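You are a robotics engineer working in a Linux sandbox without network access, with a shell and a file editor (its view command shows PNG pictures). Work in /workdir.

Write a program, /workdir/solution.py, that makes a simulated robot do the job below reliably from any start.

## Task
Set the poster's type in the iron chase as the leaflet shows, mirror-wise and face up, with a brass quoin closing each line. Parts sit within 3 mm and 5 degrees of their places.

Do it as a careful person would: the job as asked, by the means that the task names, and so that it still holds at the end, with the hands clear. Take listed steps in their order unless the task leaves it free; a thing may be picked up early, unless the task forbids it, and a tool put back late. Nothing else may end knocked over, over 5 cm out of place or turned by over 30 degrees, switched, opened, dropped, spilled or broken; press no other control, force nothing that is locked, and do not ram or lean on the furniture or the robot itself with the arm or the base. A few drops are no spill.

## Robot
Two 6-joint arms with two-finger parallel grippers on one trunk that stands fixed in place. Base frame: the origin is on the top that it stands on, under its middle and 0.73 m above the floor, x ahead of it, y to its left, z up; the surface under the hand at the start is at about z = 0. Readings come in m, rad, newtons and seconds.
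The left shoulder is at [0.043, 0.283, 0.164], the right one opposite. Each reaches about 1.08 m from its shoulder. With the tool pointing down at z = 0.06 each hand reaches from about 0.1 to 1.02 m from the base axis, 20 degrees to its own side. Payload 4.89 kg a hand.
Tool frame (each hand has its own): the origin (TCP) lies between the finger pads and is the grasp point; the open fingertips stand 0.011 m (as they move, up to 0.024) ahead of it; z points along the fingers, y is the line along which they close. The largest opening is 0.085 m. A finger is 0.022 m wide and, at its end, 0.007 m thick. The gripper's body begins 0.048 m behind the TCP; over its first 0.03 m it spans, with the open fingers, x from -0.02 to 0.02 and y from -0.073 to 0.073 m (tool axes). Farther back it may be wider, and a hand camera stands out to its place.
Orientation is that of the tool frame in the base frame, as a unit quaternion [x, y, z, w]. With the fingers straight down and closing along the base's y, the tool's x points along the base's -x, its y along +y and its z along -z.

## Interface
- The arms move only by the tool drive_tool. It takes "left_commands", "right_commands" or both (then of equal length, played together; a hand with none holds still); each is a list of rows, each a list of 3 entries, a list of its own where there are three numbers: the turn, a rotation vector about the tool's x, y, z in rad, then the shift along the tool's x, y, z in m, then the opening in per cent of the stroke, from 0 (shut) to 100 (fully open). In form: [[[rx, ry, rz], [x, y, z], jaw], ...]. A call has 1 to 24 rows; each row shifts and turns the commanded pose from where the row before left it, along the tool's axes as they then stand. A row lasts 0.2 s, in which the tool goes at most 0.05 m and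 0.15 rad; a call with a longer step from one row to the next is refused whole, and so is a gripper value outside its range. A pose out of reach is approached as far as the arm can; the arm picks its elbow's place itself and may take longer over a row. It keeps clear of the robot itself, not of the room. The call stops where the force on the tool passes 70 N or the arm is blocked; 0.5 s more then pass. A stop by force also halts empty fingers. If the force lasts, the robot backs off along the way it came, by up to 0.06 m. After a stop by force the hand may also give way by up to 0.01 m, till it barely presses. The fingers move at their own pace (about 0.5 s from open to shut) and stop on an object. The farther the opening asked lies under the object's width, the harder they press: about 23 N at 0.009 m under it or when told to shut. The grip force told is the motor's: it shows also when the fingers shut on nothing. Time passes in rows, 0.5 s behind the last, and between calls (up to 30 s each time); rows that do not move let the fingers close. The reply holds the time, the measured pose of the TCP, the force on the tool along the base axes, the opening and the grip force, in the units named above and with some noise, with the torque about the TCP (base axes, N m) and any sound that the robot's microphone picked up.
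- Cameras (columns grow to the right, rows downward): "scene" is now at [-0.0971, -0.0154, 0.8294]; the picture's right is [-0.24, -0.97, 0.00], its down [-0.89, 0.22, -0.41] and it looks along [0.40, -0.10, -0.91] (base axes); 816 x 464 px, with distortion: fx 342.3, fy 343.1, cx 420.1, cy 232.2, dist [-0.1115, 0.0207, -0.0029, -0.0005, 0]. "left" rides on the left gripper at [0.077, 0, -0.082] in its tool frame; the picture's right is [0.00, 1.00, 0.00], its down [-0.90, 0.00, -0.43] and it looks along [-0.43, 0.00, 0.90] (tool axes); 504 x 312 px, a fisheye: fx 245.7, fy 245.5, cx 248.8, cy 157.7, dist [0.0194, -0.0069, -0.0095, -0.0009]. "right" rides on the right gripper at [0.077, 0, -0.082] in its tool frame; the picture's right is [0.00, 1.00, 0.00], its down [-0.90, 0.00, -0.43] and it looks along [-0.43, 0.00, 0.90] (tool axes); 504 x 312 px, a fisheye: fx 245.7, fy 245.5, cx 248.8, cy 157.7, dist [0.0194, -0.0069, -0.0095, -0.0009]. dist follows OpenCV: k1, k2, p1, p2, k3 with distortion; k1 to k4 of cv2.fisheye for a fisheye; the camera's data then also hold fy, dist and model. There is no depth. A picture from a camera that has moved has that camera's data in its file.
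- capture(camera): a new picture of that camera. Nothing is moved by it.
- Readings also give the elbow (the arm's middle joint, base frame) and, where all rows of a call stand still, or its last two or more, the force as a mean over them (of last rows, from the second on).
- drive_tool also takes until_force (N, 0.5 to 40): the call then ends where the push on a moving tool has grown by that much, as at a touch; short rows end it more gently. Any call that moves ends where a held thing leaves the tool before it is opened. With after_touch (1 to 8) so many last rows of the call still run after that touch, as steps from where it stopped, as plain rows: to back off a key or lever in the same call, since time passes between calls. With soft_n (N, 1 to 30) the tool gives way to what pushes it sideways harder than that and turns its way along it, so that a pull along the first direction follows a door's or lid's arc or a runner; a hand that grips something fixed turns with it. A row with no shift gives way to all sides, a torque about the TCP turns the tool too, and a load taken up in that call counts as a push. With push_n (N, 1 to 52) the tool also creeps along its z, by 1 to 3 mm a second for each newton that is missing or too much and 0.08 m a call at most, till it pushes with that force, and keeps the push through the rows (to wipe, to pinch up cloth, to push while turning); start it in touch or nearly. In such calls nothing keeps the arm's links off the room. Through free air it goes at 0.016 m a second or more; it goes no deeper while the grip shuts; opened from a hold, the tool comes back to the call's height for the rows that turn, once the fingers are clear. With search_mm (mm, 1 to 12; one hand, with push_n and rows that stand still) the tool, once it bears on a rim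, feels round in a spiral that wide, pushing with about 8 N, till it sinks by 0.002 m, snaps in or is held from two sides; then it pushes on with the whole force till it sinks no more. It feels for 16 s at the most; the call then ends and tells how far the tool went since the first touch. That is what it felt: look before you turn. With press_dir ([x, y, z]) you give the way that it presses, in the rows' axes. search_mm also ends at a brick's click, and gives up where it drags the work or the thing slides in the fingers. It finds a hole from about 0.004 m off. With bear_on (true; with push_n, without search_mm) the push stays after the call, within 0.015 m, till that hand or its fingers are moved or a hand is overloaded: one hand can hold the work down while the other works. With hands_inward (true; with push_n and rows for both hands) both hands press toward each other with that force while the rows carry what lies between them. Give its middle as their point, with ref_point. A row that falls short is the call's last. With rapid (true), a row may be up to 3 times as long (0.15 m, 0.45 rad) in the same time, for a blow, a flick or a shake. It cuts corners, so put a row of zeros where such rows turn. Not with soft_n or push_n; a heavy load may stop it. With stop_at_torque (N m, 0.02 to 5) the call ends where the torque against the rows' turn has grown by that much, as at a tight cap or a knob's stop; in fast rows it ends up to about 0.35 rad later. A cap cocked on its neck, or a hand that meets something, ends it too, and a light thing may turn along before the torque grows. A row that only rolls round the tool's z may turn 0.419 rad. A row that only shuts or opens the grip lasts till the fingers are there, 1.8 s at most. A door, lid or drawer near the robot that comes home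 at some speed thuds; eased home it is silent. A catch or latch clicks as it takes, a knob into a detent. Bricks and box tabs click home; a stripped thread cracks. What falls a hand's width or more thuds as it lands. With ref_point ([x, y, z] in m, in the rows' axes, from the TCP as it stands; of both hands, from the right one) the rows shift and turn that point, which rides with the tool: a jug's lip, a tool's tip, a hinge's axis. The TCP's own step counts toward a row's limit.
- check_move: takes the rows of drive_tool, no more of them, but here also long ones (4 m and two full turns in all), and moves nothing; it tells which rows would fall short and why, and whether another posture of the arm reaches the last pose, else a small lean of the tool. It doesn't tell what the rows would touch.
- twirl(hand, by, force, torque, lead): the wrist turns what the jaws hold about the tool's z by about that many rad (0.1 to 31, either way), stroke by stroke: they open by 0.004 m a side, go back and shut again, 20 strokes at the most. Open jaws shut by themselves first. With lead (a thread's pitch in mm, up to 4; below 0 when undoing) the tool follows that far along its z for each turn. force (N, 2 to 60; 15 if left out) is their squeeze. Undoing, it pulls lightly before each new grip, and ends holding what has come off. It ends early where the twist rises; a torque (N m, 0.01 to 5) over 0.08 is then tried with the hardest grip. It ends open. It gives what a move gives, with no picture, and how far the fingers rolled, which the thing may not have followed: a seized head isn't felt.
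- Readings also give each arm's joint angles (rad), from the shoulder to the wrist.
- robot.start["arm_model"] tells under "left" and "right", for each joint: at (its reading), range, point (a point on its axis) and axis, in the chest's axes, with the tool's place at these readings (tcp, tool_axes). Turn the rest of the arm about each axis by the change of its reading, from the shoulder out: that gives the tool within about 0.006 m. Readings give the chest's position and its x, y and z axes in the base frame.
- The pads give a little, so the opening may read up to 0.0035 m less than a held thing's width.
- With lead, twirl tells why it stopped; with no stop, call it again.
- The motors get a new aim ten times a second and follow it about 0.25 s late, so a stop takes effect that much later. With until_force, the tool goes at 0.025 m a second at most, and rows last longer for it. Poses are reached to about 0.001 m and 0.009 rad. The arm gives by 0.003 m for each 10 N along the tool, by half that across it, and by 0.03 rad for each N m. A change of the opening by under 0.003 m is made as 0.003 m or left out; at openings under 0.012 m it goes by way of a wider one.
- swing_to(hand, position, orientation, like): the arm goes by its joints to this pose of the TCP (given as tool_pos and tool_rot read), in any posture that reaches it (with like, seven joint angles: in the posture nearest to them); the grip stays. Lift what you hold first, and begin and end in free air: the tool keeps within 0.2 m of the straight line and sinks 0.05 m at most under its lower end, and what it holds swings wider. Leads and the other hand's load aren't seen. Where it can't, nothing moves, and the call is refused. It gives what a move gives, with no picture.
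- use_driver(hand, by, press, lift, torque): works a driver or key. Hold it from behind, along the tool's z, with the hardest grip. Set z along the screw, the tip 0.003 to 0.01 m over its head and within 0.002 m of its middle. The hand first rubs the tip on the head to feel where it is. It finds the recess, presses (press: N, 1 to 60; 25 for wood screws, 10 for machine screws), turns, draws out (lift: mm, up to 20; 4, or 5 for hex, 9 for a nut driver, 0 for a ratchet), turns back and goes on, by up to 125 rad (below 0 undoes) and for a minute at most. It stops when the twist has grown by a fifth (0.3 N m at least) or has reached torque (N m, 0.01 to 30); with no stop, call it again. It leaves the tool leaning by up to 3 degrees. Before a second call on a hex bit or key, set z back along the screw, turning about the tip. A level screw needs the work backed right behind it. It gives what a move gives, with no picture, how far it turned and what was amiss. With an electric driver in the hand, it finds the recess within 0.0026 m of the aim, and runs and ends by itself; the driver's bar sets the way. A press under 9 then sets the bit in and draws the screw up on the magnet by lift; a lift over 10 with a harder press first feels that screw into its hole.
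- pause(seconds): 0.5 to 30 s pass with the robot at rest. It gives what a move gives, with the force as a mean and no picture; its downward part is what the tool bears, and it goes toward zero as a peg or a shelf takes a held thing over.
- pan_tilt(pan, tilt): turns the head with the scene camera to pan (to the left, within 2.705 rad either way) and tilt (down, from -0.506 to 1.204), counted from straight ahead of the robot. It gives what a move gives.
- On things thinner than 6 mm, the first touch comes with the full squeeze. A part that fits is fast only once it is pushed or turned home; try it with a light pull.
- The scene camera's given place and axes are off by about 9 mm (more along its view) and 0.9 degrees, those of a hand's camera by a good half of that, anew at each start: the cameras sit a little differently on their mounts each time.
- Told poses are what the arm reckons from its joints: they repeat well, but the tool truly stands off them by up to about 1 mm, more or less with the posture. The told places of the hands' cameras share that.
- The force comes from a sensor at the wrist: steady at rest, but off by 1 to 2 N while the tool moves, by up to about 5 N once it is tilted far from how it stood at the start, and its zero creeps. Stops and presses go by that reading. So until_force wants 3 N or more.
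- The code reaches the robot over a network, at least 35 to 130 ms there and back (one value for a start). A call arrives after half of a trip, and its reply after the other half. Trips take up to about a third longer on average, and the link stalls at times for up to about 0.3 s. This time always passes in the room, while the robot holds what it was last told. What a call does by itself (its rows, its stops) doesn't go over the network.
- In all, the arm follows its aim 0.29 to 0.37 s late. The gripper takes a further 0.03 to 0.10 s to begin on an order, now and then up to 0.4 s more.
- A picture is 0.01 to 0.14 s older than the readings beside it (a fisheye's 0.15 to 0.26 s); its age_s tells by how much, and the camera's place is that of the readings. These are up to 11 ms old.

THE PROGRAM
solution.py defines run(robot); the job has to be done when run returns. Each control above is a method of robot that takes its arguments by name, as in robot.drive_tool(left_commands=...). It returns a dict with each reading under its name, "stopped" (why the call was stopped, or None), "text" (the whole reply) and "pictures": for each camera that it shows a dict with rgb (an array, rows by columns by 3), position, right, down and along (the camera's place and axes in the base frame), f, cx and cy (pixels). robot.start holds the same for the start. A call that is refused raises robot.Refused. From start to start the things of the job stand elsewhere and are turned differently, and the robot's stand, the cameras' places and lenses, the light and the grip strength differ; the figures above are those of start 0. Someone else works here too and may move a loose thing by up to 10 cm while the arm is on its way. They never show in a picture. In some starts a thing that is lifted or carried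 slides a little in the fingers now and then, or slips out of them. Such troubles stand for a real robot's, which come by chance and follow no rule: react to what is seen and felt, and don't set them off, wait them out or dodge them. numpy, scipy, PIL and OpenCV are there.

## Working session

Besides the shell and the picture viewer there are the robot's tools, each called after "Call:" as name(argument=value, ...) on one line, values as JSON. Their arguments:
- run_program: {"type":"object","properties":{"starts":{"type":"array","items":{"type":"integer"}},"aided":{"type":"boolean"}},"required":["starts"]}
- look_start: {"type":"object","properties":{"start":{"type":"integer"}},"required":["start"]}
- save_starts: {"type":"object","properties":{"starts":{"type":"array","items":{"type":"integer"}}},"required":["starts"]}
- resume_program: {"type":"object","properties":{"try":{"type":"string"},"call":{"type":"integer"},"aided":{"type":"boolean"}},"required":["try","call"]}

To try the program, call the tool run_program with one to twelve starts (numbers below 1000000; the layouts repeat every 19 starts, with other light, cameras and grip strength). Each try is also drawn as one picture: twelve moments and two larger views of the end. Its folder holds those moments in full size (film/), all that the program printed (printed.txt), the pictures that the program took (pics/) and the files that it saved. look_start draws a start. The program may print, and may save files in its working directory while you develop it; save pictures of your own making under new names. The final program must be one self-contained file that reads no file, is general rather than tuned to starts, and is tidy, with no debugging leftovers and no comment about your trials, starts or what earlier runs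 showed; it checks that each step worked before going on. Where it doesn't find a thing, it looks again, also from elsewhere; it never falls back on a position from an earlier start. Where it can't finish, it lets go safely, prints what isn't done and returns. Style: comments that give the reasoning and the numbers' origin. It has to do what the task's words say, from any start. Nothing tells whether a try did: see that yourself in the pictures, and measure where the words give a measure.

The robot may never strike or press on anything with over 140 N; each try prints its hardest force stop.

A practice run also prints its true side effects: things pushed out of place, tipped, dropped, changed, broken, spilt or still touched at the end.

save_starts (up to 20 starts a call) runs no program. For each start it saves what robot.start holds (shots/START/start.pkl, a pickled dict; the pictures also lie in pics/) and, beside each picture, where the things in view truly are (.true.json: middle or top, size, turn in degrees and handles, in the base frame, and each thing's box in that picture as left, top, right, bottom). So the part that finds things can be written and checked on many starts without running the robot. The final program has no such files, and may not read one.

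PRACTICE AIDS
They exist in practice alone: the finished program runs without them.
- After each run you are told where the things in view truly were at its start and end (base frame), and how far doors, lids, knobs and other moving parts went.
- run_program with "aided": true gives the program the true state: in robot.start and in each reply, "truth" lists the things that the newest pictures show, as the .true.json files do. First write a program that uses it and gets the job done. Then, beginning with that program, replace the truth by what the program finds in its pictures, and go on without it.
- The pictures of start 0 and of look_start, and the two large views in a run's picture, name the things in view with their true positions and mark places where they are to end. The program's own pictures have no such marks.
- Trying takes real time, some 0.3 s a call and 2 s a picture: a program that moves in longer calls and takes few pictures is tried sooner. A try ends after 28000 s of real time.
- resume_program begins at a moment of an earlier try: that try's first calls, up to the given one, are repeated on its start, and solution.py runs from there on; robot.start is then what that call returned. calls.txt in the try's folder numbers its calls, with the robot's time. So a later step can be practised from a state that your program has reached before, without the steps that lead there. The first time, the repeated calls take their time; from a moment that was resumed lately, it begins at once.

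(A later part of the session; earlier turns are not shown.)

```bash
cd /workdir && cat src/60_eyes.py
```

```text
# ---------------------------------------------------------------------------------------------------------------
# Looking round, and keeping track of what lies where
# ---------------------------------------------------------------------------------------------------------------

CAMERA_IN_TOOL = np.array([0.077, 0.0, -0.082])
CLEAR_SIGHT = 0.25  # how far the middle of the picture above the fingers lies from the tool's z
SPOTS = grid((-0.1, 0.72), (-0.64, 0.64), 0.004)  # the table


def near(point, radius):
    return np.linalg.norm((SPOTS - point)[..., :2], axis=-1) < radius


def strongest(values, where, blur):
    """The spot at which a map over the table is highest once blurred (by so many cells), and how high."""
    values = cv2.GaussianBlur(np.float32(values * where), (0, 0), blur) * where
    return SPOTS.reshape(-1, 3)[values.argmax()], values.max()


@dataclass
class Held:
    hand: str
    kind: str
    hold: np.ndarray  # the tool's pose in the part's frame
    span: float  # the part's width between the fingers
    for_setting: bool

    def at(self, tool):
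        return Part(self.kind, tool @ np.linalg.inv(self.hold))


class Eyes:
    def __init__(self, bot):
        self.bot = bot
        self.mounts = {camera: np.zeros(6) for camera in (*HANDS, "scene")}
        self.chase, self.held = None, None
        self.loose, self.set = [], {}  # the set parts by their number in PLACES
        self.seen = np.zeros(SPOTS.shape[:2], bool)
        self.suspect = np.zeros(SPOTS.shape[:2])  # warm colour that no known part accounts for

    def screens(self, camera, postures=None):
        """Balls that stand for what hides the table from a camera; the guard's capsules less its 15 mm of margin."""
        balls = [np.c_[np.linspace(a, b, 12), np.full(12, r)] for a, b, r in POST[:2]]
        balls.append(np.c_[np.linspace((-0.08, 0, 0.095), (0.05, 0, 0.095), 6), np.full(6, 0.032)])
        for hand in HANDS:
            arm = Skeleton(hand, (postures or {}).get(hand, self.bot.posture(hand)))
            centres, radii = arm.balls(arm.trunk + arm.limb + arm.wrist, count=8)
            balls.append(np.c_[centres[0], radii - 0.015])
            centres, radii = arm.balls([], HAND_BALLS[:8] if hand == camera else HAND_BALLS)
            balls.append(np.c_[centres[0], radii])
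            if self.held and self.held.hand == hand:
                part = self.held.at(arm.tool[0])
                balls += [np.r_[part.middle() + y * part.pose[:3, 1], 0.02] for y in (-0.011, 0.011)]
        return np.vstack(balls)

    def picture(self, camera):
        if camera in HANDS:
            self.bot.settle(camera)  # a hand's picture is up to 0.26 s old
        picture = self.bot.robot.capture(camera=camera)["pictures"][camera]
        return View(picture, self.mounts[camera], self.screens(camera))

    def go_and_look(self, point, distance, hands=HANDS, yaw=None, slant=0.0):
        """Takes a hand's picture of a point, from about the wished side and slant, or else the handiest one."""
        bot, options = self.bot, []
        sight = np.array([-np.sin(CLEAR_SIGHT), 0, np.cos(CLEAR_SIGHT)])
        for hand, this_yaw, this_slant in product(hands, np.radians(np.arange(0, 360, 22.5)), (0, 0.25, 0.5, 0.7)):
            pose = (shift(*point) @ turn(z=this_yaw) @ turn(y=CLEAR_SIGHT - this_slant) @ DOWN
                    @ shift(*-distance * sight - CAMERA_IN_TOOL))
            posture = posture_of(hand, pose)
            if posture is not None:
                effort = np.abs(posture - bot.posture(hand)) @ POSTURE_SCALE
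                off_side = 0 if yaw is None else abs(wrap(this_yaw - yaw))
                cost = 2 * abs(this_slant - slant) + off_side + effort * (1 if yaw is None else 0.1)
                options.append((cost, hand, pose))
        for _, hand, pose in sorted(options, key=lambda option: option[0]):
            park = bot.park_for(hand, [pose], 0.03)
            if park is None or bot.room(hand, park).gap(posture_of(hand, pose), TRAVEL_FLOOR)[0] < 0.005:
                continue
            screens = self.screens(hand, {hand: posture_of(hand, pose), HANDS[hand == "left"]: park})
            round_it = point + 0.02 * np.array([(1, 0, 0), (-1, 0, 0), (0, 1, 0), (0, -1, 0)])
            if in_sight(outer(pose, CAMERA_IN_TOOL), round_it, screens).all():
                with suppress(NoWay):
                    bot.make_way(hand, park)
                    bot.travel(hand, pose)
                    return self.picture(hand)
        return None

    # --- the chase and the leaflet ---

    def get_bearings(self):
        """Finds the chase and the leaflet with the head's camera, then measures them and the cameras' errors."""
        bot = self.bot
        for pan, tilt in ((0.0, 1.15), (0.3, 1.0), (-0.3, 1.0), (0.0, 1.2)):
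            bot.robot.pan_tilt(pan=pan, tilt=tilt)
            scene = self.picture("scene")
            leaflet, rough = find_leaflet(scene), find_chase(scene, grid((0.1, 0.55), (-0.4, 0.4), 0.012))
            if leaflet is not None and rough is not None:
                break
        else:
            raise Trouble("the chase or the leaflet is not to be seen")
        bot.leaflet, self.chase = leaflet, rough
        views = [view for hand in HANDS for view in self.calibrate(hand)]
        if close_to(rough, self.chase, 0.035, 0.1):  # any more is not the head camera's error: the chase was moved
            correction = self.chase @ np.linalg.inv(rough)
            self.mounts["scene"] = np.r_[step_between(scene.told, correction @ scene.told)[::-1]]
            bot.leaflet = correction @ leaflet
        view = self.go_and_look(outer(bot.leaflet, (-0.02, 0, 0)), 0.36, yaw=0.0, slant=0.25)
        if view and (leaflet := find_leaflet(view)) is not None:
            bot.leaflet = leaflet
        for view in filter(None, (views[0], views[-1], view)):
            self.take_in(view)

    def calibrate(self, hand):
        """A hand camera's told place is off by up to a centimetre. Views of the chase from all round tell how."""
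        toward = self.chase[:3, 3] - ARM_FOOT * MIRROR[hand]
        bearing, views, chases = np.arctan2(toward[1], toward[0]), [], []
        wishes = [(1.6, 0.5, 0.26), (0.0, 0.0, 0.3), (0.0, 0.5, 0.21), (-0.8, 0.0, 0.2), (-1.6, 0.25, 0.3),
                  (0.8, 0.25, 0.24), (-0.8, 0.5, 0.28), (0.4, 0.0, 0.25)]
        for side, slant, distance in 2 * wishes:
            view = self.go_and_look(outer(self.chase, RAIL_Z * UP), distance, [hand], bearing + side, slant)
            chase = view and find_chase(view, outer(self.chase, grid((-0.12, 0.12), (-0.12, 0.12), 0.012)))
            if chase is not None:
                views.append(view)
                chases.append(align_chase(view, chase)[0])
            if len(views) >= 5:
                mount, chase, error = calibrate(views, chases)
                note("calibrated", hand, np.round(mount * 1e3, 1), xyy(chase), round(error, 2), len(views))
                # A sound fit leaves about 0.2 pixels, and every view agrees with it unless the chase was moved.
                if error < 0.5 and all(close_to(chase, alone, 0.02, 0.1) for alone in chases):
                    self.mounts[hand], self.chase = mount, chase
                    return views
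                self.chase = chases[-1]
                del views[0], chases[0]
        raise Trouble(f"the {hand} camera's views of the chase do not agree")

    def measure_chase(self, view, guess):
        """Measures the chase anew, and tells whether the picture bears the guess out."""
        chase, support = align_chase(view, guess)
        note("chase", xyy(np.linalg.inv(self.chase) @ chase), round(support, 2))
        if support < 0.45:  # a wrong pose gives up to 0.3
            return False
        for part in self.set.values():
            part.pose = chase @ np.linalg.inv(self.chase) @ part.pose
        self.chase = chase
        # Set parts pass for loose ones till it is noticed that the chase has been moved.
        self.loose = [part for part in self.loose
                      if not part.upright() or box_distance(inner(chase, part.middle()), CHASE_HALF) > 0]
        return True

    def view_chase(self, hands=HANDS):
        """A picture of the whole chase, which is measured in it, and sought if it has been moved."""
        for distance, slant in ((0.25, 0.0), (0.34, 0.25), (0.3, 0.5), (0.42, 0.0)):
            view = self.go_and_look(outer(self.chase, RAIL_Z * UP), distance, hands, slant=slant)
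            if view and self.measure_chase(view, self.chase):
                return view
            guess = view and find_chase(view, outer(self.chase, grid((-0.15, 0.15), (-0.15, 0.15), 0.012)))
            if guess is not None:
                self.measure_chase(view, guess)  # the next picture is aimed at it and has to agree
        raise Trouble("the chase is not to be seen")

    # --- single parts ---

    def slid(self, view):
        """How far the held part has slid down in the fingers."""
        taken = self.held.at(self.bot.pose(self.held.hand))
        patch = Patch(view, taken.middle(), 1 * MM, 0.04, self.known(), self.chase)
        trials = [Part(taken.kind, taken.pose @ shift(z=-down * MM)) for down in (-4, 0, 4, 8, 12, 16)]
        part = min(trials, key=lambda trial: refine([patch], trial, SLIDING))
        note("in hand", np.round(inner(taken.pose, part.pose[:3, 3]) / MM, 1), round(part.match, 2), truly(taken))
        return -inner(taken.pose, part.pose[:3, 3])[2]

    def in_place(self, views, part):
        """Whether pictures show this part in the chase, within the task's 3 mm and 5 degrees. Two tell height."""
        seen = replace(part)
        patches = [Patch(view, part.middle(), 1 * MM, 0.03, self.known(), self.chase) for view in views]
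        if patches:
            refine(patches, seen, STANDING + SLIDING * (len(views) > 1))
        note("in place", part.kind, len(views), np.round(inner(part.pose, seen.pose[:3, 3]) / MM, 1), xyy(np.linalg.inv(part.pose) @ seen.pose)[2], round(seen.match, 2), truly(part))
        return bool(patches) and seen.match > 0.7 and seen.sits_as(part)  # an empty place gives up to 0.45

    # --- the loose parts ---

    def known(self):
        return [part for part in (*self.set.values(), *self.loose) if part.match >= GOOD_MATCH]

    def open_to(self, view):
        """The spots that a picture shows. Those behind the leaflet are not, and the blocks printed on it are none."""
        shown = view.clear(SPOTS + 0.012 * UP)
        rays = SPOTS[shown] + np.linspace(0, 0.8, 12)[:, None, None] * (view.eye - SPOTS[shown])
        shown[shown] = easel_distance(self.bot.leaflet, rays).min(axis=0) > 0.004
        return shown

    def survey(self, view, shown, margin):
        warm = unexplained(view, self.known(), self.chase, margin)
        self.suspect[shown] = view.sample(warm, SPOTS[shown] + 0.015 * UP)

    def take_in(self, view):
        """Brings the list of loose parts up to date with what a hand's picture shows well; returns those it shows."""
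        shown, offsets = self.open_to(view), SPOTS - view.eye
        # Letters are read safely up to 48 degrees from the vertical and 0.48 m away.
        shown &= np.linalg.norm(offsets[..., :2], axis=-1) < 1.1 * view.eye[2]
        shown &= np.linalg.norm(offsets, axis=-1) < 0.48
        wanted = shown & (box_distance(inner(self.chase, SPOTS), CHASE_HALF) > 0.008)
        others = [part for part in self.known() if not part.upright()]
        others += [self.held.at(self.bot.pose(self.held.hand))] if self.held else []
        found = find_parts(view, SPOTS, wanted, others, self.chase)
        note("seen", [(p.kind, *xyy(p.pose), round(p.match, 2), *p.rivals) for p in found])
        # A part's whole face is in the picture where its middle lies 28 mm inside what is shown.
        core = cv2.erode(np.uint8(shown), cv2.getStructuringElement(cv2.MORPH_ELLIPSE, (15, 15))) > 0
        for old in [part for part in self.loose if part.upright()]:
            gap, new = min(((np.linalg.norm(new.middle() - old.middle()), new) for new in found),
                           key=lambda entry: entry[0], default=(np.inf, old))
            if gap < (0.018 if new.match else 0.03):
                if not new.match or (gap < 0.005 and old.detail * old.match ** 8 > 1.3 * new.detail * new.match ** 8):
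                    found[found.index(new)] = old
                elif new.kind == old.kind and new.sits_as(old, 0.008, 0.1):  # the two pictures bear each other out
                    new.match = max(new.match, old.match)
                self.loose.remove(old)
            elif core[near(old.middle(), 0.004)].any():
                self.loose.remove(old)
        self.loose += found
        self.seen |= shown
        self.survey(view, shown, 3)
        return found

    def look_at(self, point, closest):
        """Takes in a view of a point, from farther off where a hand has no room to come that close."""
        for distance in np.arange(closest, 0.36, 0.07):
            if view := self.go_and_look(point, distance):
                return self.take_in(view)
        return []

    def views_round(self, point):
        return list(filter(None, (self.go_and_look(point * (1, 1, 0) + 0.015 * UP, 0.24, yaw=yaw, slant=0.7)
                                  for yaw in np.radians([120, 0, -120]))))

    def examine(self, point, kinds):
        """Looks at a point from three sides for a part of these kinds that lies anyhow. Returns it, or None."""
        views = self.views_round(point)
        if len(views) < 2:
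            return None
        self.loose = [part for part in self.loose if np.linalg.norm((part.middle() - point)[:2]) > 0.02]
        for view in views:
            self.take_in(view)
        self.loose = [part for part in self.loose if np.linalg.norm((part.middle() - point)[:2]) > 0.02]
        part = max((locate_fallen(views, kind, point, self.known(), self.chase) for kind in kinds),
                   key=lambda part: part.match)
        note("examined", np.round(point, 3), part.kind, xyy(part.pose), np.round(part.middle() / MM), np.round(part.pose[2, :3], 2), round(part.match, 2), truly(part))
        if part.match < GOOD_MATCH or any(other.distance(part.middle()) < 0 for other in self.known()):
            return None
        if part.pose[2, 2] > 0.99 and abs(part.pose[2, 3]) < 3 * MM:
            part.pose = flat(*part.pose[:2, 3], yaw_of(part.pose))
        self.loose = [other for other in self.loose
                      if other in self.known() or other.distance(part.middle()) > 0.015] + [part]
        self.suspect[near(part.middle(), 0.035)] = 0
        return part

    def find_again(self, kind, point):
        """Looks for a part that got away near a point. It may have tumbled, so one view is not trusted."""
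        before = self.known()
        points = [part.middle() for part in self.look_at(point * (1, 1, 0), 0.3)
                  if all(np.linalg.norm(part.middle() - old.middle()) > 0.015 for old in before)]
        spot, strength = strongest(self.suspect, near(point, 0.15), 3)
        points = sorted(points + [spot] * int(strength > 0.03), key=lambda spot: np.linalg.norm(spot - point))
        return next(filter(None, (self.examine(spot, [kind]) for spot in points[:2] + [point])), None)

    def missing(self, kinds):
        return list(Counter(kinds) - Counter(part.kind for part in self.loose if part.match >= GOOD_MATCH))

    def search(self, kinds):
        """Looks round till loose parts of these kinds are known.

        First where the head's camera sees something, next closely at what stays unexplained or may have been
        misread, and last wherever no hand has looked yet, beginning with what is hidden from the head.
        """
        if not self.missing(kinds):
            return
        scene = self.picture("scene")
        open_to_head = self.open_to(scene)
        self.survey(scene, open_to_head, 6)
        self.seen[:] = False
        on_table = easel_distance(self.bot.leaflet, SPOTS) > 0
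        to_view, to_examine, reread = on_table.copy(), on_table.copy(), []
        while missing := self.missing(kinds):
            new, new_strength = strongest(self.suspect, to_view, 3)
            odd, odd_strength = strongest(self.suspect, to_examine & self.seen, 3)
            unseen, unseen_share = strongest(2 - open_to_head, to_view & ~self.seen, 8)
            counts = Counter(part.kind for part in self.known())
            doubtful = [part.middle() for part in self.loose
                        if (set(part.rivals) & set(missing) or counts[part.kind] > ALL_KINDS.count(part.kind))
                        and all(np.linalg.norm(part.middle() - point) > 0.02 for point in reread)]
            note("search", missing, round(new_strength, 3), round(odd_strength, 3), len(doubtful), round(unseen_share, 2))
            if new_strength > 0.04:
                to_view &= ~near(new, 0.03)
                self.look_at(new, 0.28)
            elif doubtful:
                reread.append(doubtful[0])
                self.look_at(doubtful[0], 0.18)
            elif odd_strength > 0.06:
                to_examine &= ~near(odd, 0.04)
                self.examine(odd, missing)
            elif unseen_share > 0.4:
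                to_view &= ~near(unseen, 0.06)
                self.look_at(unseen, 0.35)
            else:
                return
```

```bash
cd /workdir && sed -n 1,260p src/70_job.py
```

```text
# ---------------------------------------------------------------------------------------------------------------
# Handling
# ---------------------------------------------------------------------------------------------------------------

FINGER_HALF_WIDTH, FINGER_THICKNESS = 11 * MM, 12 * MM
TRAVEL_OPENING = PART_LENGTH + 12 * MM
HOVER = 45 * MM  # from here the hand's camera sees a part whole, in front of the fingers
SQUEEZE = 9 * MM  # asking for this much less than a part's width gives the full 23 N
DEPTH = RAIL_Z - BED_Z
STICK_OUT = 7 * MM  # how far a part stands out below the fingers: enough to enter its channel, yet a deep hold
ENTRY_TILT = 0.13  # puts one end of a part 5.5 mm lower than the other
ENTRY_SIDE, ENTRY_GAP = 2.5 * MM, 4.5 * MM  # room left to the wall and to the part before; twice what the eyes may err
PRESS_OPENING = 21 * MM  # puts a fingertip on each half of a quoin
DETOUR_COST = 3.0  # for putting a part down once on the way; costs are roughly metres of travel
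MAX_LEAN = 0.9  # of a hand that puts something down; any more brings its camera or wrist to the table
FOOT_ROOM = 0.14  # round an arm's foot: its 94 mm, half a part's diagonal and 20 mm to spare
ATTEMPTS = 8


def tip_length(opening):
    """How far the fingertips stand ahead of the TCP, as felt on the table."""
    return np.interp(opening / MM, (21, 30, 42, 51, 64, 85), (23.9, 23.2, 21.9, 20.6, 17.6, 10.8)) * MM


@dataclass(eq=False)
class Grip:
    pose: np.ndarray  # of the tool
    hold: np.ndarray  # the tool's pose in the part's frame
    span: float
    opening: float
    cost: float = 0.0
    for_setting: bool = False


@dataclass
class Option:
    cost: float
    hand: str
    park: np.ndarray  # where the other arm waits
    part: Part
    grip: Grip


def setting_grips(part):
    """By its ends, so that the fingers stay over the rails, and 2 mm back from the side that meets the line.

    The hand may lean along the line, which takes it clear of the robot's post or the leaflet.
    """
    flips = (0, np.pi) if part.kind in SAME_BOTH_WAYS else (0,)
    for lean, way, flip in product((0, 0.2, -0.2), (0, np.pi), flips if part.upright() else ()):
        overhang = FINGER_HALF_WIDTH + max(0.0, lean) * (BODY_Z - STICK_OUT) - WIDTH[part.kind] / 2
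        hold = (shift(min(0.0, -overhang - 2 * MM), 0, STICK_OUT + abs(lean) * FINGER_HALF_WIDTH) @ turn(y=lean)
                @ turn(z=way) @ DOWN @ shift(z=-tip_length(PART_LENGTH)))
        yield Grip(part.pose @ turn(z=flip) @ hold, hold, PART_LENGTH, TRAVEL_OPENING, 6 * abs(lean), for_setting=True)


def lifted(pose, part):
    """Straight up, or a leaning hand would drag the part into what stands behind it; but away from an arm's foot."""
    away = min(((part.middle() - ARM_FOOT * MIRROR[hand]) * (1, 1, 0) for hand in HANDS), key=np.linalg.norm)
    return shift(*HOVER * UP + away * max(0, FOOT_ROOM / np.linalg.norm(away) - 1)) @ pose


def entry_for(kind):
    """How far from its place, along the line and across it, and how tilted a part comes down to the channel."""
    return (-2 * MM, 0.0, 0.0) if kind == "quoin" else (-ENTRY_GAP, -ENTRY_SIDE, ENTRY_TILT)


def best_rest(hold):
    """The best way (and how many more detours it means) to put a part down without the hand leaning too far."""
    detours = (0, 1, 1, 1, 1, 2)
    leans = [np.arccos(np.clip(-(rest @ hold)[2, 2], -1, 1)) for rest in RESTS]
    level = [abs((rest @ hold)[2, 1]) < 0.5 for rest in RESTS]  # the fingers must close sideways
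    best = min(range(len(RESTS)), key=lambda i: (leans[i] > MAX_LEAN or not level[i], detours[i], leans[i]))
    return RESTS[best], detours[best]


def moving_grips(part):
    """Grips that serve to take a part from a tight spot, or to turn a tumbled one by a quarter toward face up.

    The fingers close across any two faces that are nearly upright. The hand may lean, and come in a little askew.
    """
    for axis, way, skew in product(range(3), (-1, 1), (0, 0.26, -0.26)):
        normal, span = way * part.pose[:3, axis], 2 * half_size(part.kind)[axis]
        if abs(normal[2]) > 0.65:
            continue
        facing = (shift(*part.middle()) @ turn(z=np.arctan2(normal[1], normal[0]) - np.pi / 2)
                  @ turn(x=np.arcsin(normal[2])) @ turn(z=skew))
        opening = max(span + 12 * MM, np.ptp(part.corners() @ facing[:3, 1]) + 8 * MM)
        # The fingertips go to 6.5 mm under the part's middle; less deep, or off to a side, among things in the way.
        stances = [(lean, 0.0) for lean in (0, 0.25, -0.25, 0.5, -0.5, 0.75, -0.75, 0.95)] + [(0, 6 * MM), (0, -6 * MM)]
        for (lean, aside), higher in product(stances, np.array([0, 4, 8, 11]) * MM):
            tip = facing @ shift(aside, 0, higher - 6.5 * MM + FINGER_HALF_WIDTH * abs(np.sin(lean)))
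            pose = tip @ turn(y=lean) @ DOWN @ shift(z=-tip_length(span))
            hold = np.linalg.inv(part.pose) @ pose
            yield Grip(pose, hold, span, opening, DETOUR_COST * (1 + 2 * best_rest(hold)[1])
                       + 2 * abs(lean) + 2 * abs(normal[2]) + 8 * abs(skew) + 300 * (higher + abs(aside)))


class Job:
    def __init__(self, robot):
        self.bot = Bot(robot)
        self.eyes = Eyes(self.bot)
        self.shunned = []  # (hand, pose) that did not work out
        self.failures = Counter()  # by the number of the place that was being filled
        # After trouble, the chase or the set type may have been knocked, and the space may have rolled onto a side.
        self.to_inspect = self.to_gauge = False

    def open_places(self):
        return [number for number in range(len(PLACES)) if number not in self.eyes.set]

    # --- choosing ---

    def low_gap(self, pose, span, opening, part):
        """The hand's least distance from the table, the chase and the other parts as it closes at a pose."""
        across = (span / 2 - 2 * MM, opening / 2, opening / 2 + FINGER_THICKNESS)
        fingers = [(x, side * y, tip_length(opening) - back, 0) for x, side, y, back in
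                   product(np.linspace(-1, 1, 4) * FINGER_HALF_WIDTH, (-1, 1), across, (0, 0.01, 0.02, 0.035))]
        balls = np.vstack([fingers, HAND_BALLS[4:]])
        centres = outer(pose, balls[:, :3])
        gaps = [centres[:, 2], box_distance(inner(self.eyes.chase, centres), (*CHASE_HALF, RAIL_Z))]
        gaps += [other.distance(centres) for other in (*self.eyes.loose, *self.eyes.set.values())
                 if other is not part and np.linalg.norm(other.pose[:2, 3] - pose[:2, 3]) < 0.2]
        return (np.min(gaps, axis=0) - balls[:, 3]).min()

    def rate(self, hand, poses):
        """What it costs a hand to go through some poses (inf if it cannot), and where the other arm waits meanwhile."""
        for margin, cost in ((0.025, 0.0), (0.015, 0.7), (0.008, 2.0)):
            park = self.bot.park_for(hand, poses, margin)
            if park is not None:
                postures = [self.bot.posture(hand)] + [posture_of(hand, pose) for pose in poses]
                cost += np.abs(np.diff(postures, axis=0)).sum(axis=0) @ POSTURE_SCALE
                cost += np.abs(park - self.bot.posture(HANDS[hand == "left"])) @ POSTURE_SCALE / 2
                cost += 5 * sum(h == hand and close_to(pose, shunned, 0.01, 0.1)
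                                for h, shunned in self.shunned for pose in poses)
                return cost, park
        return np.inf, None

    def best_option(self, part, grips, best=None):
        """The cheapest way to take a part, unless the one given is cheaper. A setting grip must reach its place."""
        place = next((PLACES[number][1] for number in self.open_places() if PLACES[number][0] == part.kind),
                     PLACES[-1][1])
        place = self.eyes.chase @ place @ shift(z=DEPTH - STICK_OUT)
        for grip in sorted(grips, key=lambda grip: grip.cost):
            if best and grip.cost > best.cost:
                break
            gap = self.low_gap(grip.pose, grip.span, grip.opening, part)
            poses = [grip.pose @ shift(z=-HOVER), grip.pose, lifted(grip.pose, part)]
            if grip.for_setting:
                poses += [shift(z=HOVER) @ place @ grip.hold, place @ grip.hold]
            for hand in HANDS * int(gap > 2 * MM):
                cost, park = self.rate(hand, poses)
                cost += grip.cost + 300 * max(0, 5 * MM - gap)
                if cost < (best.cost if best else np.inf):
                    best = Option(cost, hand, park, part, grip)
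        return best

    def choose(self, kind):
        """The best way to a part of this kind: straight to the chase, by a detour, or else after moving a neighbour.

        A fallen part comes first, as it may lie in the way.
        """
        eyes, best = self.eyes, None
        eyes.search([kind])
        parts = [part for part in eyes.loose if part.kind == kind and part.match >= GOOD_MATCH]
        parts = [part for part in eyes.loose if not part.upright()][:1] or parts
        if not parts:
            raise Trouble(f"no {kind} is to be found")
        for grips_for, part in product((setting_grips, moving_grips), parts):
            grips = grips_for(part)
            if part.kind == "space" and self.to_gauge:  # it is taken across first, if the fingers have room for that
                grips = [replace(grip, cost=grip.cost + 10 * (grip.span == PART_LENGTH))
                         for grip in grips if not grip.for_setting]
            best = self.best_option(part, grips, best)
        if best is None:
            for other in eyes.loose:
                if other not in parts and any(part.distance(other.middle()) < 0.06 for part in parts):
                    best = self.best_option(other, moving_grips(other), best)
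        if best is None:
            eyes.loose = [part for part in eyes.loose if part not in parts]  # to be looked at afresh
            raise Trouble(f"no hand can take the {kind}")
        return best

    def choose_clearing(self, rest):
        """A free spot for the held part, best one from which it is easily taken again.

        Returns the part as it would lie there and the other arm's park, or None.
        """
        eyes, held = self.eyes, self.eyes.held
        spots = grid((0.1, 0.6), (-0.45, 0.45), 0.025, np.abs(rest[2, :3]) @ half_size(held.kind)).reshape(-1, 3)
        room = np.min([box_distance(inner(eyes.chase, spots), CHASE_HALF),
                       easel_distance(self.bot.leaflet, spots) - 0.03,
                       *(part.distance(spots) for part in eyes.loose)], axis=0)
        # A hand that has to lean to turn the part over needs more room than one that comes straight down.
        merit = np.minimum(room, 0.06 if rest[2, 2] == 1 else 0.12) - 0.1 * np.linalg.norm(spots - (0.38, 0, 0), axis=1)
        best_cost, best = np.inf, None
        for rank in range(20):
            spot = spots[np.argmax(merit - (room < 0.035))]
            if room[np.argmax(merit - (room < 0.035))] < 0.035 or best_cost < 3 + rank / 2 + 4 * (rest[2, 2] < 1):
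                break
            room[np.linalg.norm(spots - spot, axis=1) < 0.04] = 0
            for yaw in np.radians(np.arange(0, 360, 45)):
                part = part_around(held.kind, spot, turn(z=yaw) @ rest)
                pose = part.pose @ held.hold
                cost, park = self.rate(held.hand, [pose @ shift(z=-HOVER), pose])
                if (cost < best_cost
                        and self.low_gap(shift(z=8 * MM) @ pose, held.span, held.span + 14 * MM, part) > 4 * MM):
                    option = self.best_option(part, (setting_grips if part.upright() else moving_grips)(part))
                    cost += option.cost if option else 30
                    if cost < best_cost:
                        best_cost, best = cost, (part, park)
        return best

    # --- doing ---

    def go(self, hand, park, pose):
        try:
            self.bot.make_way(hand, park)
            self.bot.travel(hand, pose)
        except NoWay:
            self.shunned.append((hand, pose))
            raise

    def holding(self):
        """Empty fingers close to 9 mm under a part's width. Hanging by its letter it reads 5 mm under, askew 5 over."""
        held = self.eyes.held
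        return (held is not None and self.bot.opening[held.hand] < held.span
                and -6.5 * MM < self.bot.width(held.hand) - held.span < (3 if held.for_setting else 9) * MM)

    def gauge_space(self):
        """The space is plain and only 1 mm wider than high. No picture tells that; the fingers read to 0.2 mm."""
        held = self.eyes.held
        width, other = self.bot.width(held.hand), WIDTH["space"] + PLAIN_HEIGHT["space"] - held.span
        self.to_gauge = width > WIDTH["space"] + 0.5 * MM  # then it is held askew
        if not self.to_gauge and abs(width - other) < abs(width - held.span):
            rolled = part_around("space", half_size("space") * UP, turn(y=np.pi / 2))
            held.hold, held.span = np.linalg.inv(rolled.pose) @ held.hold, other
        note("gauged", round(width / MM, 1), held.span, self.to_gauge)

    def fetch(self, kind):
        """Takes a part, right after a close look: it may have been moved, or misread from afar."""
        bot, eyes, shown = self.bot, self.eyes, []
        for _ in range(ATTEMPTS):
            option = self.choose(kind)
            hand, part, grip = option.hand, option.part, option.grip
            hover = grip.pose @ shift(z=-HOVER)
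            seen_from_hover = part.upright() and grip.pose[2, 2] < -0.96
            note("option", part.kind, xyy(part.pose), hand, round(option.cost, 1), grip.for_setting, round(grip.cost, 2), round(grip.pose[2, 2], 2))
            bot.opening[hand] = grip.opening
            at_hover = close_to(bot.aim[hand], hover, 0.015, 0.3)
            if not part.upright() or part in shown and (at_hover or not seen_from_hover):
                break
            if seen_from_hover:
                self.go(hand, option.park, hover)
                shown = eyes.take_in(eyes.picture(hand))
            else:
                shown = eyes.look_at(part.middle(), 0.18) + [part]
        else:
            raise Trouble(f"no {kind} is where it seemed to be")
```

```bash
cd /workdir && sed -n 260,493p src/70_job.py; cat dev/90_dev.py; cat dev/log.py; cat dev/replay.py
```

```text
            raise Trouble(f"no {kind} is where it seemed to be")
        self.go(hand, option.park, hover)
        bot.settle(hand)
        eyes.loose.remove(part)
        eyes.held = Held(hand, part.kind, grip.hold, grip.span, grip.for_setting)
        if bot.feel(hand, grip.pose, 5 * MM, 8):
            self.shunned.append((hand, grip.pose))
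            raise Trouble(f"the fingers met something on their way down to the {part.kind}")
        bot.set_fingers(hand, grip.span - SQUEEZE)
        if not self.holding():
            self.shunned.append((hand, grip.pose))
            raise Trouble(f"the fingers closed to {bot.width(hand) / MM:.0f} mm on the {part.kind}")
        if bot.straight(hand, lifted(grip.pose, part), 0.015) or not self.holding():
            raise Trouble(f"the {part.kind} did not come up with the hand")
        if part.kind == "space" and self.to_gauge and grip.span < PART_LENGTH:
            self.gauge_space()

    def release(self):
        bot, held = self.bot, self.eyes.held
        bot.set_fingers(held.hand, max(held.span + 11 * MM, bot.width(held.hand) + 8 * MM))
        self.eyes.held = None
        bot.straight(held.hand, bot.aim[held.hand] @ shift(z=-HOVER), 0.015)

    def put_down(self):
        """Lays the held part on a free spot of the table, as near to face up as the hand can turn it."""
        bot, eyes, held = self.bot, self.eyes, self.eyes.held
        for _ in range(ATTEMPTS):
            # Failing the best rest, the hand goes straight down and the part lies as it comes.
            as_it_comes = DOWN @ turn(*step_between(held.hold, np.eye(4))[0])
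            clearing = self.choose_clearing(best_rest(held.hold)[0]) or self.choose_clearing(as_it_comes)
            if clearing is None:
                raise Trouble(f"there is no free spot for the {held.kind}")
            part, park = clearing
            pose = part.pose @ held.hold
            note("clearing", xyy(part.pose), np.round(part.pose[2, :3], 2), round(pose[2, 2], 2))
            self.go(held.hand, park, pose @ shift(z=-HOVER))
            eyes.take_in(eyes.picture(held.hand))
            if all(other.distance(part.middle()) > 0.03 for other in eyes.loose):
                break
        # It may have slid down in the fingers by as much as they overlap it.
        if not bot.feel(held.hand, shift(z=6 * MM) @ pose, 4 * MM, 5):
            bot.feel(held.hand, shift(z=-6 * MM) @ pose, 1.5 * MM, 5)
        if not self.holding() or bot.pose(held.hand)[2, 3] > pose[2, 3] + 16 * MM:
            eyes.loose.append(replace(part, match=0.0))  # something seems to lie there
            raise Trouble(f"the {held.kind} did not get down to the table")
        self.release()
        if part.upright() or part.kind == "space":  # a look would not tell how the space lies
            eyes.loose.append(replace(part, match=GOOD_MATCH))
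        else:
            eyes.examine(part.middle(), [part.kind])

    def in_slot(self, held, place, side, x, y, z, tilt=0.0):
        """The tool's pose that has a held part so far off its place; y and the tilt count toward one wall."""
        return self.eyes.chase @ place @ shift(x, side * y, z) @ turn(x=-side * tilt) @ held.hold

    def bring_over(self, place, failures):
        """Brings the held part over its place, and makes sure of the chase and the hold there.

        Returns toward which of the channel's walls it is tilted (+1 or -1); after a failure, the other is preferred.
        """
        bot, eyes, held = self.bot, self.eyes, self.eyes.held
        x, y, tilt = entry_for(held.kind)

        def entry(side, z):
            return self.in_slot(held, place, side, x, y, z, tilt)

        for attempt in range(ATTEMPTS):
            ways = {side: self.rate(held.hand, [entry(side, HOVER), entry(side, DEPTH)]) for side in (1, -1)}
            side = min(ways, key=lambda side: ways[side][0] + 0.5 * (side == (-1) ** failures))
            if ways[side][1] is None:
                held.for_setting = False
                raise Trouble(f"the {held.hand} hand does not reach the {held.kind}'s place")
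            self.go(held.hand, ways[side][1], entry(side, HOVER))
            view = eyes.picture(held.hand)
            # From here the chase's ends may be out of sight; then a look from farther off has to do.
            if not eyes.measure_chase(view, eyes.chase) and attempt == 0:
                eyes.view_chase([held.hand])
            elif close_to(bot.aim[held.hand], entry(side, HOVER), 0.01, 0.2):
                # The entry copes with 4 mm. A picture that finds more every time is not believed; then touch decides.
                if self.holding() and (abs(eyes.slid(view)) < 4 * MM or failures % 3 == 2):
                    return side
                held.for_setting = False
                raise Trouble(f"the {held.kind} has slid in the fingers")
        raise Trouble("the chase does not stay in one place")

    def insert(self, place, side):
        """Sets the held part by touch, as the channel leaves it only 1 mm of play. Tells whether it felt seated.

        A block's low end dips into the channel and finds the wall; levelled there, it goes in till the fingers are
        just above the rails, is pushed against the line and let go. A quoin's taper makes up for the eyes' error, so
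        it goes in upright, closes the line and is pressed home with the fingertips.
        """
        bot, eyes, held = self.bot, self.eyes, self.eyes.held

        def feel(*goal, step=1 * MM, force=TOUCH_N):
            """Returns whether there was a touch, and the part's x, y and z as in_slot counts them."""
            touched = bot.feel(held.hand, self.in_slot(held, place, side, *goal), step, force)
            where = inner(eyes.chase @ place, held.at(bot.pose(held.hand)).pose[:3, 3]) * (1, side, 1)
            note("  feel", np.round(np.array(goal[:3]) / MM, 1), touched, np.round(where / MM, 1), np.round(bot.reading[held.hand + "_wrist_force"], 1))
            demand(eyes.held is None or self.holding(), "has left the fingers")
            return touched, where

        def demand(condition, complaint):
            if not condition:
                held.for_setting &= self.failures.total() % 2 == 0  # every other time, it is taken afresh
                raise Trouble(f"the {held.kind} {complaint}")

        (x, y, tilt), inside = entry_for(held.kind), DEPTH - STICK_OUT + 1.5 * MM
        above = DEPTH + (12 if held.kind == "quoin" else 5) * MM
        demand(not feel(x, y, above, tilt, step=4 * MM)[0], "met something above its place")
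        if held.kind == "quoin":
            z = feel(x, y, DEPTH - 3 * MM, step=2 * MM, force=6)[1][2]
            demand(z < DEPTH - 1 * MM, "does not go into its gap")
        else:
            touched, where = feel(x, y, DEPTH - 2 * MM, tilt, step=2 * MM)
            z = where[2] + 0.5 * MM * touched  # dragging on the rail would feel like the wall
            demand(z < DEPTH + 3 * MM, "does not dip into the channel")
            touched, where = feel(x, 4 * MM, z, tilt)
            demand(touched, "does not meet the channel's wall")
            y = where[1] - 0.3 * MM
            z = feel(x, y, inside, step=1.5 * MM, force=6)[1][2]
            demand(z < DEPTH - 1.5 * MM, "does not go into the channel")
        touched, where = feel(6 * MM, y, z, force=5)
        demand(touched and where[0] > -4 * MM, "does not meet the line where it should end")
        if held.kind != "quoin":
            self.release()
            return True
        feel(where[0] - 0.3 * MM, y, inside, force=6)
        self.release()
        bot.set_fingers(held.hand, PRESS_OPENING)
        top = PLAIN_HEIGHT["quoin"] - STICK_OUT + tip_length(PRESS_OPENING) - tip_length(PART_LENGTH)
        feel(0, 0, top + 7 * MM, step=4 * MM)
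        z = feel(0, 0, top - 5 * MM, step=1.5 * MM, force=12)[1][2]
        bot.opening[held.hand] = TRAVEL_OPENING
        bot.straight(held.hand, self.in_slot(held, place, side, 0, 0, HOVER), 0.015)
        return abs(z - top) < 2.5 * MM

    def confirm(self, number, views):
        """Counts a part as set if a picture shows it so, or else three from other sides. Raises Trouble if not."""
        eyes, (kind, place) = self.eyes, PLACES[number]
        part = Part(kind, eyes.chase @ place, 1.0)
        eyes.set.pop(number, None)
        if not eyes.in_place(views, part) and not eyes.in_place(eyes.views_round(part.middle()), part):
            found = eyes.find_again(kind, part.middle())
            if not (found and found.sits_as(part)):
                # There is no room to put it back unless the rest of its line comes out as well.
                eyes.loose += [eyes.set.pop(later) for later in sorted(eyes.set, reverse=True)
                               if later > number and PLACES[later][1][1, 3] == place[1, 3]]
                raise Trouble(f"the {kind} is not in its place")
            eyes.loose.remove(found)
        eyes.set[number] = part

    def inspect(self):
        eyes = self.eyes
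        view = eyes.view_chase()
        for number in sorted(eyes.set):
            self.confirm(number, [view])
        self.to_inspect = False

    def get_clear(self):
        """After trouble: takes the hands up from among the parts, and looks for a part that got away."""
        bot, eyes = self.bot, self.eyes
        lost = None if self.holding() else eyes.held
        if lost:
            eyes.held = None
            bot.set_fingers(lost.hand, max(lost.span + 11 * MM, bot.width(lost.hand) + 3 * MM))
        for hand in HANDS:
            low = TRAVEL_FLOOR + 0.025 - bot.aim[hand][2, 3]
            if low > 5 * MM:
                bot.straight(hand, bot.aim[hand] @ shift(z=-low), 0.01)
        if lost:
            eyes.find_again(lost.kind, lost.at(bot.aim[lost.hand]).middle())

    def fill(self, number):
        eyes, (kind, place) = self.eyes, PLACES[number]
        for _ in range(ATTEMPTS):
            if eyes.held and eyes.held.for_setting and eyes.held.kind == kind:
                hand = eyes.held.hand
                seated = self.insert(place, self.bring_over(place, self.failures[number]))
                view = eyes.picture(hand)
                if not eyes.measure_chase(view, eyes.chase):
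                    view = eyes.view_chase()
                return self.confirm(number, [view] if seated else [])
            if eyes.held:
                self.put_down()
            if self.to_inspect and all(part.upright() for part in eyes.loose):
                self.inspect()
            self.fetch(kind)
        raise Trouble(f"the {kind} cannot be taken by its ends")

    def do(self):
        bot, eyes = self.bot, self.eyes
        for hand in HANDS:  # the hands start about as high as the leaflet's top
            bot.opening[hand] = TRAVEL_OPENING
            bot.straight(hand, shift(z=0.06) @ bot.aim[hand])
            bot.travel(hand, PARKS[0])
        eyes.get_bearings()
        eyes.search(ALL_KINDS)
        while True:
            number = min(self.open_places(), default=None)
            try:
                self.get_clear()
                if number is None:
                    return self.inspect()
                note("=====", PLACES[number][0])
                self.fill(number)
            except (Trouble, bot.robot.Refused) as trouble:
                self.failures[number] += 1
                if self.failures[number] == ATTEMPTS:
                    raise
                self.to_inspect = self.to_gauge = True
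                print(f"Trying again: {trouble}.")

    def finish(self):
        """Lays down what a hand still holds, and takes both hands up and away."""
        for _ in range(2):
            with suppress(Trouble, self.bot.robot.Refused):
                self.get_clear()
                if self.eyes.held:
                    self.put_down()
        for hand in HANDS:
            with suppress(Trouble, self.bot.robot.Refused):
                self.bot.travel(hand, PARKS[0])


def run(robot):
    job = Job(robot)
    try:
        job.do()
    except (Trouble, robot.Refused) as trouble:
        print(f"Giving up: {trouble}.")
    job.finish()
    left = [f"{PLACES[number][0]} (line {1 + (number >= len(LINES[0]))})" for number in job.open_places()]
    print(f"Not set: {', '.join(left)}." if left else "Both lines are set and closed.")


# ----- development only -----
import pickle, time, traceback
_T0 = time.time(); _STATE = {"t": 0, "n": 0, "truth": None}; _LOG = []
def xyy(p): return [round(float(v), 1) for v in (p[0, 3] * 1e3, p[1, 3] * 1e3, np.degrees(yaw_of(p)))]
def _s(a):
    if isinstance(a, (list, tuple)): return "(" + " ".join(_s(b) for b in a) + ")"
    if isinstance(a, (float, np.floating)): return f"{a:.4g}"
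    return str(a)
def note(*a):
    _LINES.append(f"[{_STATE['n']} {_STATE['t']:.0f}s {time.time() - _T0:.0f}r] " + " ".join(_s(b) for b in a))
_LINES = []; _CAP = 1500; _MAXTRY = 12
def truly(part):
    T = [t for t in (_STATE["truth"] or []) if "chase" not in t["name"]]
    if not T: return ""
    t = min(T, key=lambda t: np.linalg.norm(np.array(t["centre"]) - part.middle()))
    d = (np.array(t["centre"]) - part.middle()) @ part.pose[:3, :3] * 1e3
    return f"TRUE {t['name'].split()[1]} {np.round(d, 1)} yaw {np.degrees(wrap(np.radians(t['yaw']) - yaw_of(part.pose))):.0f} tilt {t.get('tilt')}"
_drive = Bot.drive
def _drive_logged(self, hand, poses, **o):
    r = _drive(self, hand, poses, **o)
    if r == "the arm fell short":
        note("SHORT", hand, len(poses), np.round(poses[-1][:3, 3], 3), np.round(self.pose(hand)[:3, 3], 3), np.round(step_between(poses[-1], self.pose(hand))[0], 3), self.reading["text"][:700])
    return r
Bot.drive = _drive_logged
_print = print
def print(*a):
    note("PRINT", *a); _print(f"[{_STATE['n']}]", *a)
class _Proxy:
    def __init__(self, robot): self._r = robot; self.start = robot.start; self.Refused = robot.Refused
    def __getattr__(self, name):
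        f = getattr(self._r, name)
        def call(**k):
            _STATE["n"] += 1
            if time.time() - _T0 > _CAP or sum("Trying" in l for l in _LINES[-400:]) > _MAXTRY: raise RuntimeError("dev cap")
            r = f(**k)
            if "t" in r: _STATE["t"] = r["t"]
            if r.get("truth"): _STATE["truth"] = r["truth"]
            if r.get("stopped") and "as much as was asked" not in r["stopped"]: note("STOPPED", r["stopped"])
            for line in r["text"].splitlines():
                if "sound" in line.lower() or "heard" in line.lower(): note("SOUND", line)
            return r
        return call
_picture = Eyes.picture
def _logged(self, camera):
    v = _picture(self, camera)
    lens = {k: w for k, w in v.lens.items() if k != "rgb"}
    st = lambda L: [(p.kind, p.pose.copy(), p.match) for p in L]
    _LOG.append(dict(n=_STATE["n"], camera=camera, lens=lens, png=cv2.imencode(".png", v.lens["rgb"][..., ::-1])[1], screens=v.screens,
                     mount=self.mounts.get(camera, np.zeros(6)), chase=self.chase, leaflet=self.bot.leaflet, loose=st(self.loose), set=st(self.set.values()),
                     held=self.held and dict(vars(self.held)), tool={h: self.bot.pose(h) for h in HANDS}, truth=_STATE["truth"]))
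    return v
Eyes.picture = _logged
_run = run
def run(robot):
    try:
        _run(_Proxy(robot))
    except Exception:
        print(traceback.format_exc())
    finally:
        pickle.dump(_LOG, open("log.pkl", "wb")); open("notes.txt", "w").write("\n".join(_LINES) + "\n")
        _print("pictures", len(_LOG), "calls", _STATE["n"], "robot s", _STATE["t"], "real s", round(time.time() - _T0))
exec(open('/workdir/dev/lib.py').read())
def note(*a): print(*a)
def truly(p): return ''
def load(run): return pickle.load(open(f'/workdir/runs/{run}/log.pkl','rb'))
def entry(L,n): return min(L,key=lambda e:abs(e['n']-n))
def bgr(e): return cv2.imdecode(e['png'],1)
def view_of(e): return View(dict(e['lens'],rgb=bgr(e)[...,::-1]),e['mount'],e['screens'])
def parts(l): return [Part(*a) for a in l]
def draw(v,ps,scale=2,im=None,colour=(255,255,0)):
    if im is None: im=cv2.resize(v.lens['rgb'][...,::-1],None,fx=scale,fy=scale,interpolation=cv2.INTER_CUBIC)
    for p in ps:
        c=np.rint((v.project(p.corners())+.5)*scale-.5).astype(np.int32)
        cv2.polylines(im,[c[[1,3,7,5]]],True,colour,1)
        for k in (0,2,4,6): cv2.line(im,tuple(map(int,c[k])),tuple(map(int,c[k+1])),colour,1)
        u=v.project(outer(p.pose,[(0,.021,.023),(0,.035,.023)]))*scale
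        cv2.line(im,*[tuple(map(int,a)) for a in u],(0,0,255),1)
        cv2.putText(im,f'{p.kind[:2]} {p.match:.2f}',tuple(map(int,u[1])),0,.45,(255,255,255),1)
    return im
def sheet(ims,cols,out='/workdir/v/d.png'):
    h=max(i.shape[0] for i in ims); w=max(i.shape[1] for i in ims)
    ims=[cv2.copyMakeBorder(i,0,h-i.shape[0],0,w-i.shape[1],0) for i in ims]
    while len(ims)%cols: ims.append(0*ims[0])
    cv2.imwrite(out,np.vstack([np.hstack(ims[i:i+cols]) for i in range(0,len(ims),cols)]))
if __name__=='__main__' and sys.argv[0].endswith('log.py'):
    L=load(sys.argv[1]); ims=[]; sc=float(sys.argv[2])
    for n in sys.argv[3:]:
        e=entry(L,int(n)); v=view_of(e); ps=[]
        if e['held']: ps=[Part(e['held']['kind'],e['tool'][e['held']['hand']]@np.linalg.inv(e['held']['hold']))]
        im=draw(v,ps,sc); cv2.putText(im,str(e['n']),(5,15),0,.5,(255,255,255),1); ims.append(im)
    sheet(ims,2 if sc>1.2 else 3)
# feeds a run's pictures to take_in, and compares the list of loose parts with the start's truth
exec(open('/workdir/dev/log.py').read().split("if __name__")[0])
class R:
    def __init__(s,st): s.start=st
run=sys.argv[1]; L=load(run); s=int(run.split('start')[1])%19
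job=Job(R(start(s))); E=job.eyes
for e in L:
    if not int(sys.argv[2])<=e['n']<=int(sys.argv[3]) or e['camera']=='scene': continue
    E.chase=e['chase']; job.bot.leaflet=e['leaflet']; E.held=e['held'] and Held(**e['held'])
    if not E.loose: E.loose=parts(e['loose'])
    E.set=dict(enumerate(parts(e['set']))); job.bot.pose=lambda h:e['tool'][h]
    print(e['n'],end=' '); E.take_in(view_of(e))
print([(p.kind,*xyy(p.pose).tolist(),round(float(p.match),2)) for p in E.loose])
```

```bash
cd /workdir && head -3 runs/028_start211/calls.txt | cut -c1-300; sed -n 325,440p runs/028_start211/calls.txt | cut -c1-230
```

```text
1 1.1 s drive_tool
2 1.2 s check_move
3 3.7 s drive_tool
325 467.7 s capture
326 467.8 s check_move
327 473.4 s drive_tool
328 475.3 s drive_tool
329 476.4 s pause
330 476.4 s capture
331 477.6 s check_move
332 480.2 s drive_tool
333 481.3 s pause
334 481.4 s capture
335 481.5 s check_move
336 485.4 s drive_tool
337 486.5 s pause
338 486.6 s capture
339 486.7 s check_move
340 491.2 s drive_tool
341 492.3 s pause
342 492.4 s capture
343 496.3 s check_move
344 501.2 s drive_tool
345 502.3 s pause
346 504.9 s drive_tool
347 506.6 s drive_tool
348 507.8 s drive_tool
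349 509.0 s drive_tool
350 509.1 s check_move
351 511.2 s drive_tool
352 512.3 s pause
353 512.4 s capture
354 513.2 s check_move
355 517.0 s drive_tool
356 518.1 s pause
357 518.1 s capture
358 518.3 s check_move
359 523.4 s drive_tool
360 524.5 s pause
361 524.5 s capture
362 524.7 s check_move
363 529.2 s drive_tool
364 530.3 s pause
365 530.4 s capture
366 534.2 s check_move
367 538.7 s drive_tool
368 539.8 s pause
369 542.5 s drive_tool
370 544.3 s drive_tool
371 545.3 s drive_tool
372 546.4 s drive_tool
373 546.5 s check_move
374 550.1 s drive_tool
375 551.1 s pause
376 551.2 s capture
377 552.1 s check_move
378 555.8 s drive_tool
379 556.9 s pause
380 557.0 s capture
381 557.1 s check_move
382 562.2 s drive_tool
383 563.3 s pause
384 563.4 s capture
385 563.5 s check_move
386 568.0 s drive_tool
387 569.1 s pause
388 569.2 s capture
389 573.0 s check_move
390 578.5 s drive_tool
391 580.7 s drive_tool
392 581.8 s pause
393 581.8 s capture
394 582.1 s check_move
395 584.9 s drive_tool
396 585.9 s pause
397 586.0 s capture
398 586.1 s check_move
399 591.2 s drive_tool
400 592.3 s pause
401 592.4 s capture
402 592.5 s check_move
403 596.9 s drive_tool
404 597.9 s pause
405 598.0 s capture
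406 598.2 s check_move
407 603.7 s drive_tool
408 605.6 s drive_tool
409 606.7 s pause
410 606.8 s capture
411 607.9 s check_move
412 610.4 s drive_tool
413 611.5 s pause
414 611.6 s capture
415 611.7 s check_move
416 617.0 s drive_tool
417 618.0 s pause
418 618.1 s capture
419 618.2 s check_move
420 622.8 s drive_tool
421 623.8 s pause
422 623.9 s capture
423 627.4 s check_move
424 632.2 s drive_tool
425 632.3 s check_move
426 637.0 s drive_tool
427 638.1 s pause
428 638.2 s capture
429 638.3 s check_move
430 643.0 s drive_tool
431 643.1 s check_move
432 646.4 s drive_tool
433 647.5 s pause
434 647.6 s capture
435 647.7 s check_move
436 652.0 s drive_tool
437 653.1 s pause
438 653.2 s capture
439 656.8 s check_move
440 662.3 s drive_tool
```

```bash
cd /workdir && ls runs/028_start211/pics | grep png | head -70 | tr '\n' ' '; cat dev/mont.py
```

```text
000_left.png 000_right.png 000_scene.png 009_scene.png 014_left.png 019_left.png 023_left.png 028_left.png 033_left.png 043_right.png 048_right.png 052_right.png 057_right.png 061_right.png 066_right.png 067_scene.png 071_right.png 076_right.png 081_right.png 088_left.png 093_left.png 1005_left.png 1009_left.png 1017_right.png 1024_left.png 1030_right.png 1036_left.png 1040_left.png 1046_right.png 1052_right.png 1059_left.png 105_left.png 1065_right.png 1069_right.png 1075_left.png 1080_left.png 1084_left.png 1088_left.png 1089_scene.png 1093_left.png 1097_left.png 1102_left.png 1106_left.png 1110_left.png 1115_left.png 1122_right.png 1129_left.png 1135_right.png 1142_left.png 1148_right.png 1154_left.png 1158_left.png 1165_right.png 116_left.png 1170_right.png 1174_right.png 1180_left.png 1186_right.png 1192_left.png 1196_left.png 1201_left.png 1207_left.png 1212_left.png 1216_left.png 1217_scene.png 121_left.png 1221_left.png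 1225_left.png 1230_left.png 1234_left.png import sys, cv2, numpy as np
out=sys.argv[1]; cols=int(sys.argv[2]); sc=float(sys.argv[3]); fs=sys.argv[4:]
ims=[cv2.resize(cv2.imread(f),None,fx=sc,fy=sc,interpolation=cv2.INTER_CUBIC if sc>1 else cv2.INTER_AREA) for f in fs]
h=max(i.shape[0] for i in ims); w=max(i.shape[1] for i in ims)
rows=(len(ims)+cols-1)//cols
M=np.zeros((rows*h,cols*w,3),np.uint8)
for k,(i,f) in enumerate(zip(ims,fs)):
    cv2.putText(i,f.split('/')[-1][:-4],(4,14),0,0.45,(0,255,255),1)
    M[k//cols*h:k//cols*h+i.shape[0],k%cols*w:k%cols*w+i.shape[1]]=i
cv2.imwrite(out,M)
```

```bash
cd /workdir && P=runs/028_start211/pics; sed -n 296,325p runs/028_start211/calls.txt | tr '\n' ';'; F=$(ls $P/*.png | awk -F/ '{split($NF,a,"_"); if (a[1]+0>=300 && a[1]+0<=380) print $0}'); echo $F; python3 dev/mont.py /tmp/m.png 3 1 $F
```

```text
296 425.0 s pause;297 427.7 s drive_tool;298 428.8 s drive_tool;299 430.2 s drive_tool;300 430.3 s check_move;301 433.2 s drive_tool;302 434.3 s pause;303 434.4 s capture;304 436.8 s drive_tool;305 438.4 s drive_tool;306 439.4 s drive_tool;307 440.6 s drive_tool;308 442.8 s drive_tool;309 444.0 s drive_tool;310 445.5 s drive_tool;311 446.6 s pause;312 446.6 s capture;313 446.8 s check_move;314 452.4 s drive_tool;315 454.3 s drive_tool;316 455.4 s pause;317 455.5 s capture;318 455.6 s check_move;319 460.7 s drive_tool;320 461.8 s pause;321 461.9 s capture;322 462.0 s check_move;323 466.5 s drive_tool;324 467.6 s pause;325 467.7 s capture;runs/028_start211/pics/302_left.png runs/028_start211/pics/306_left.png runs/028_start211/pics/317_left.png runs/028_start211/pics/327_left.png runs/028_start211/pics/331_left.png runs/028_start211/pics/341_left.png runs/028_start211/pics/351_left.png runs/028_start211/pics/356_left.png runs/028_start211/pics/360_left.png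 runs/028_start211/pics/365_left.png runs/028_start211/pics/370_left.png runs/028_start211/pics/374_left.png runs/028_start211/pics/378_left.png
```

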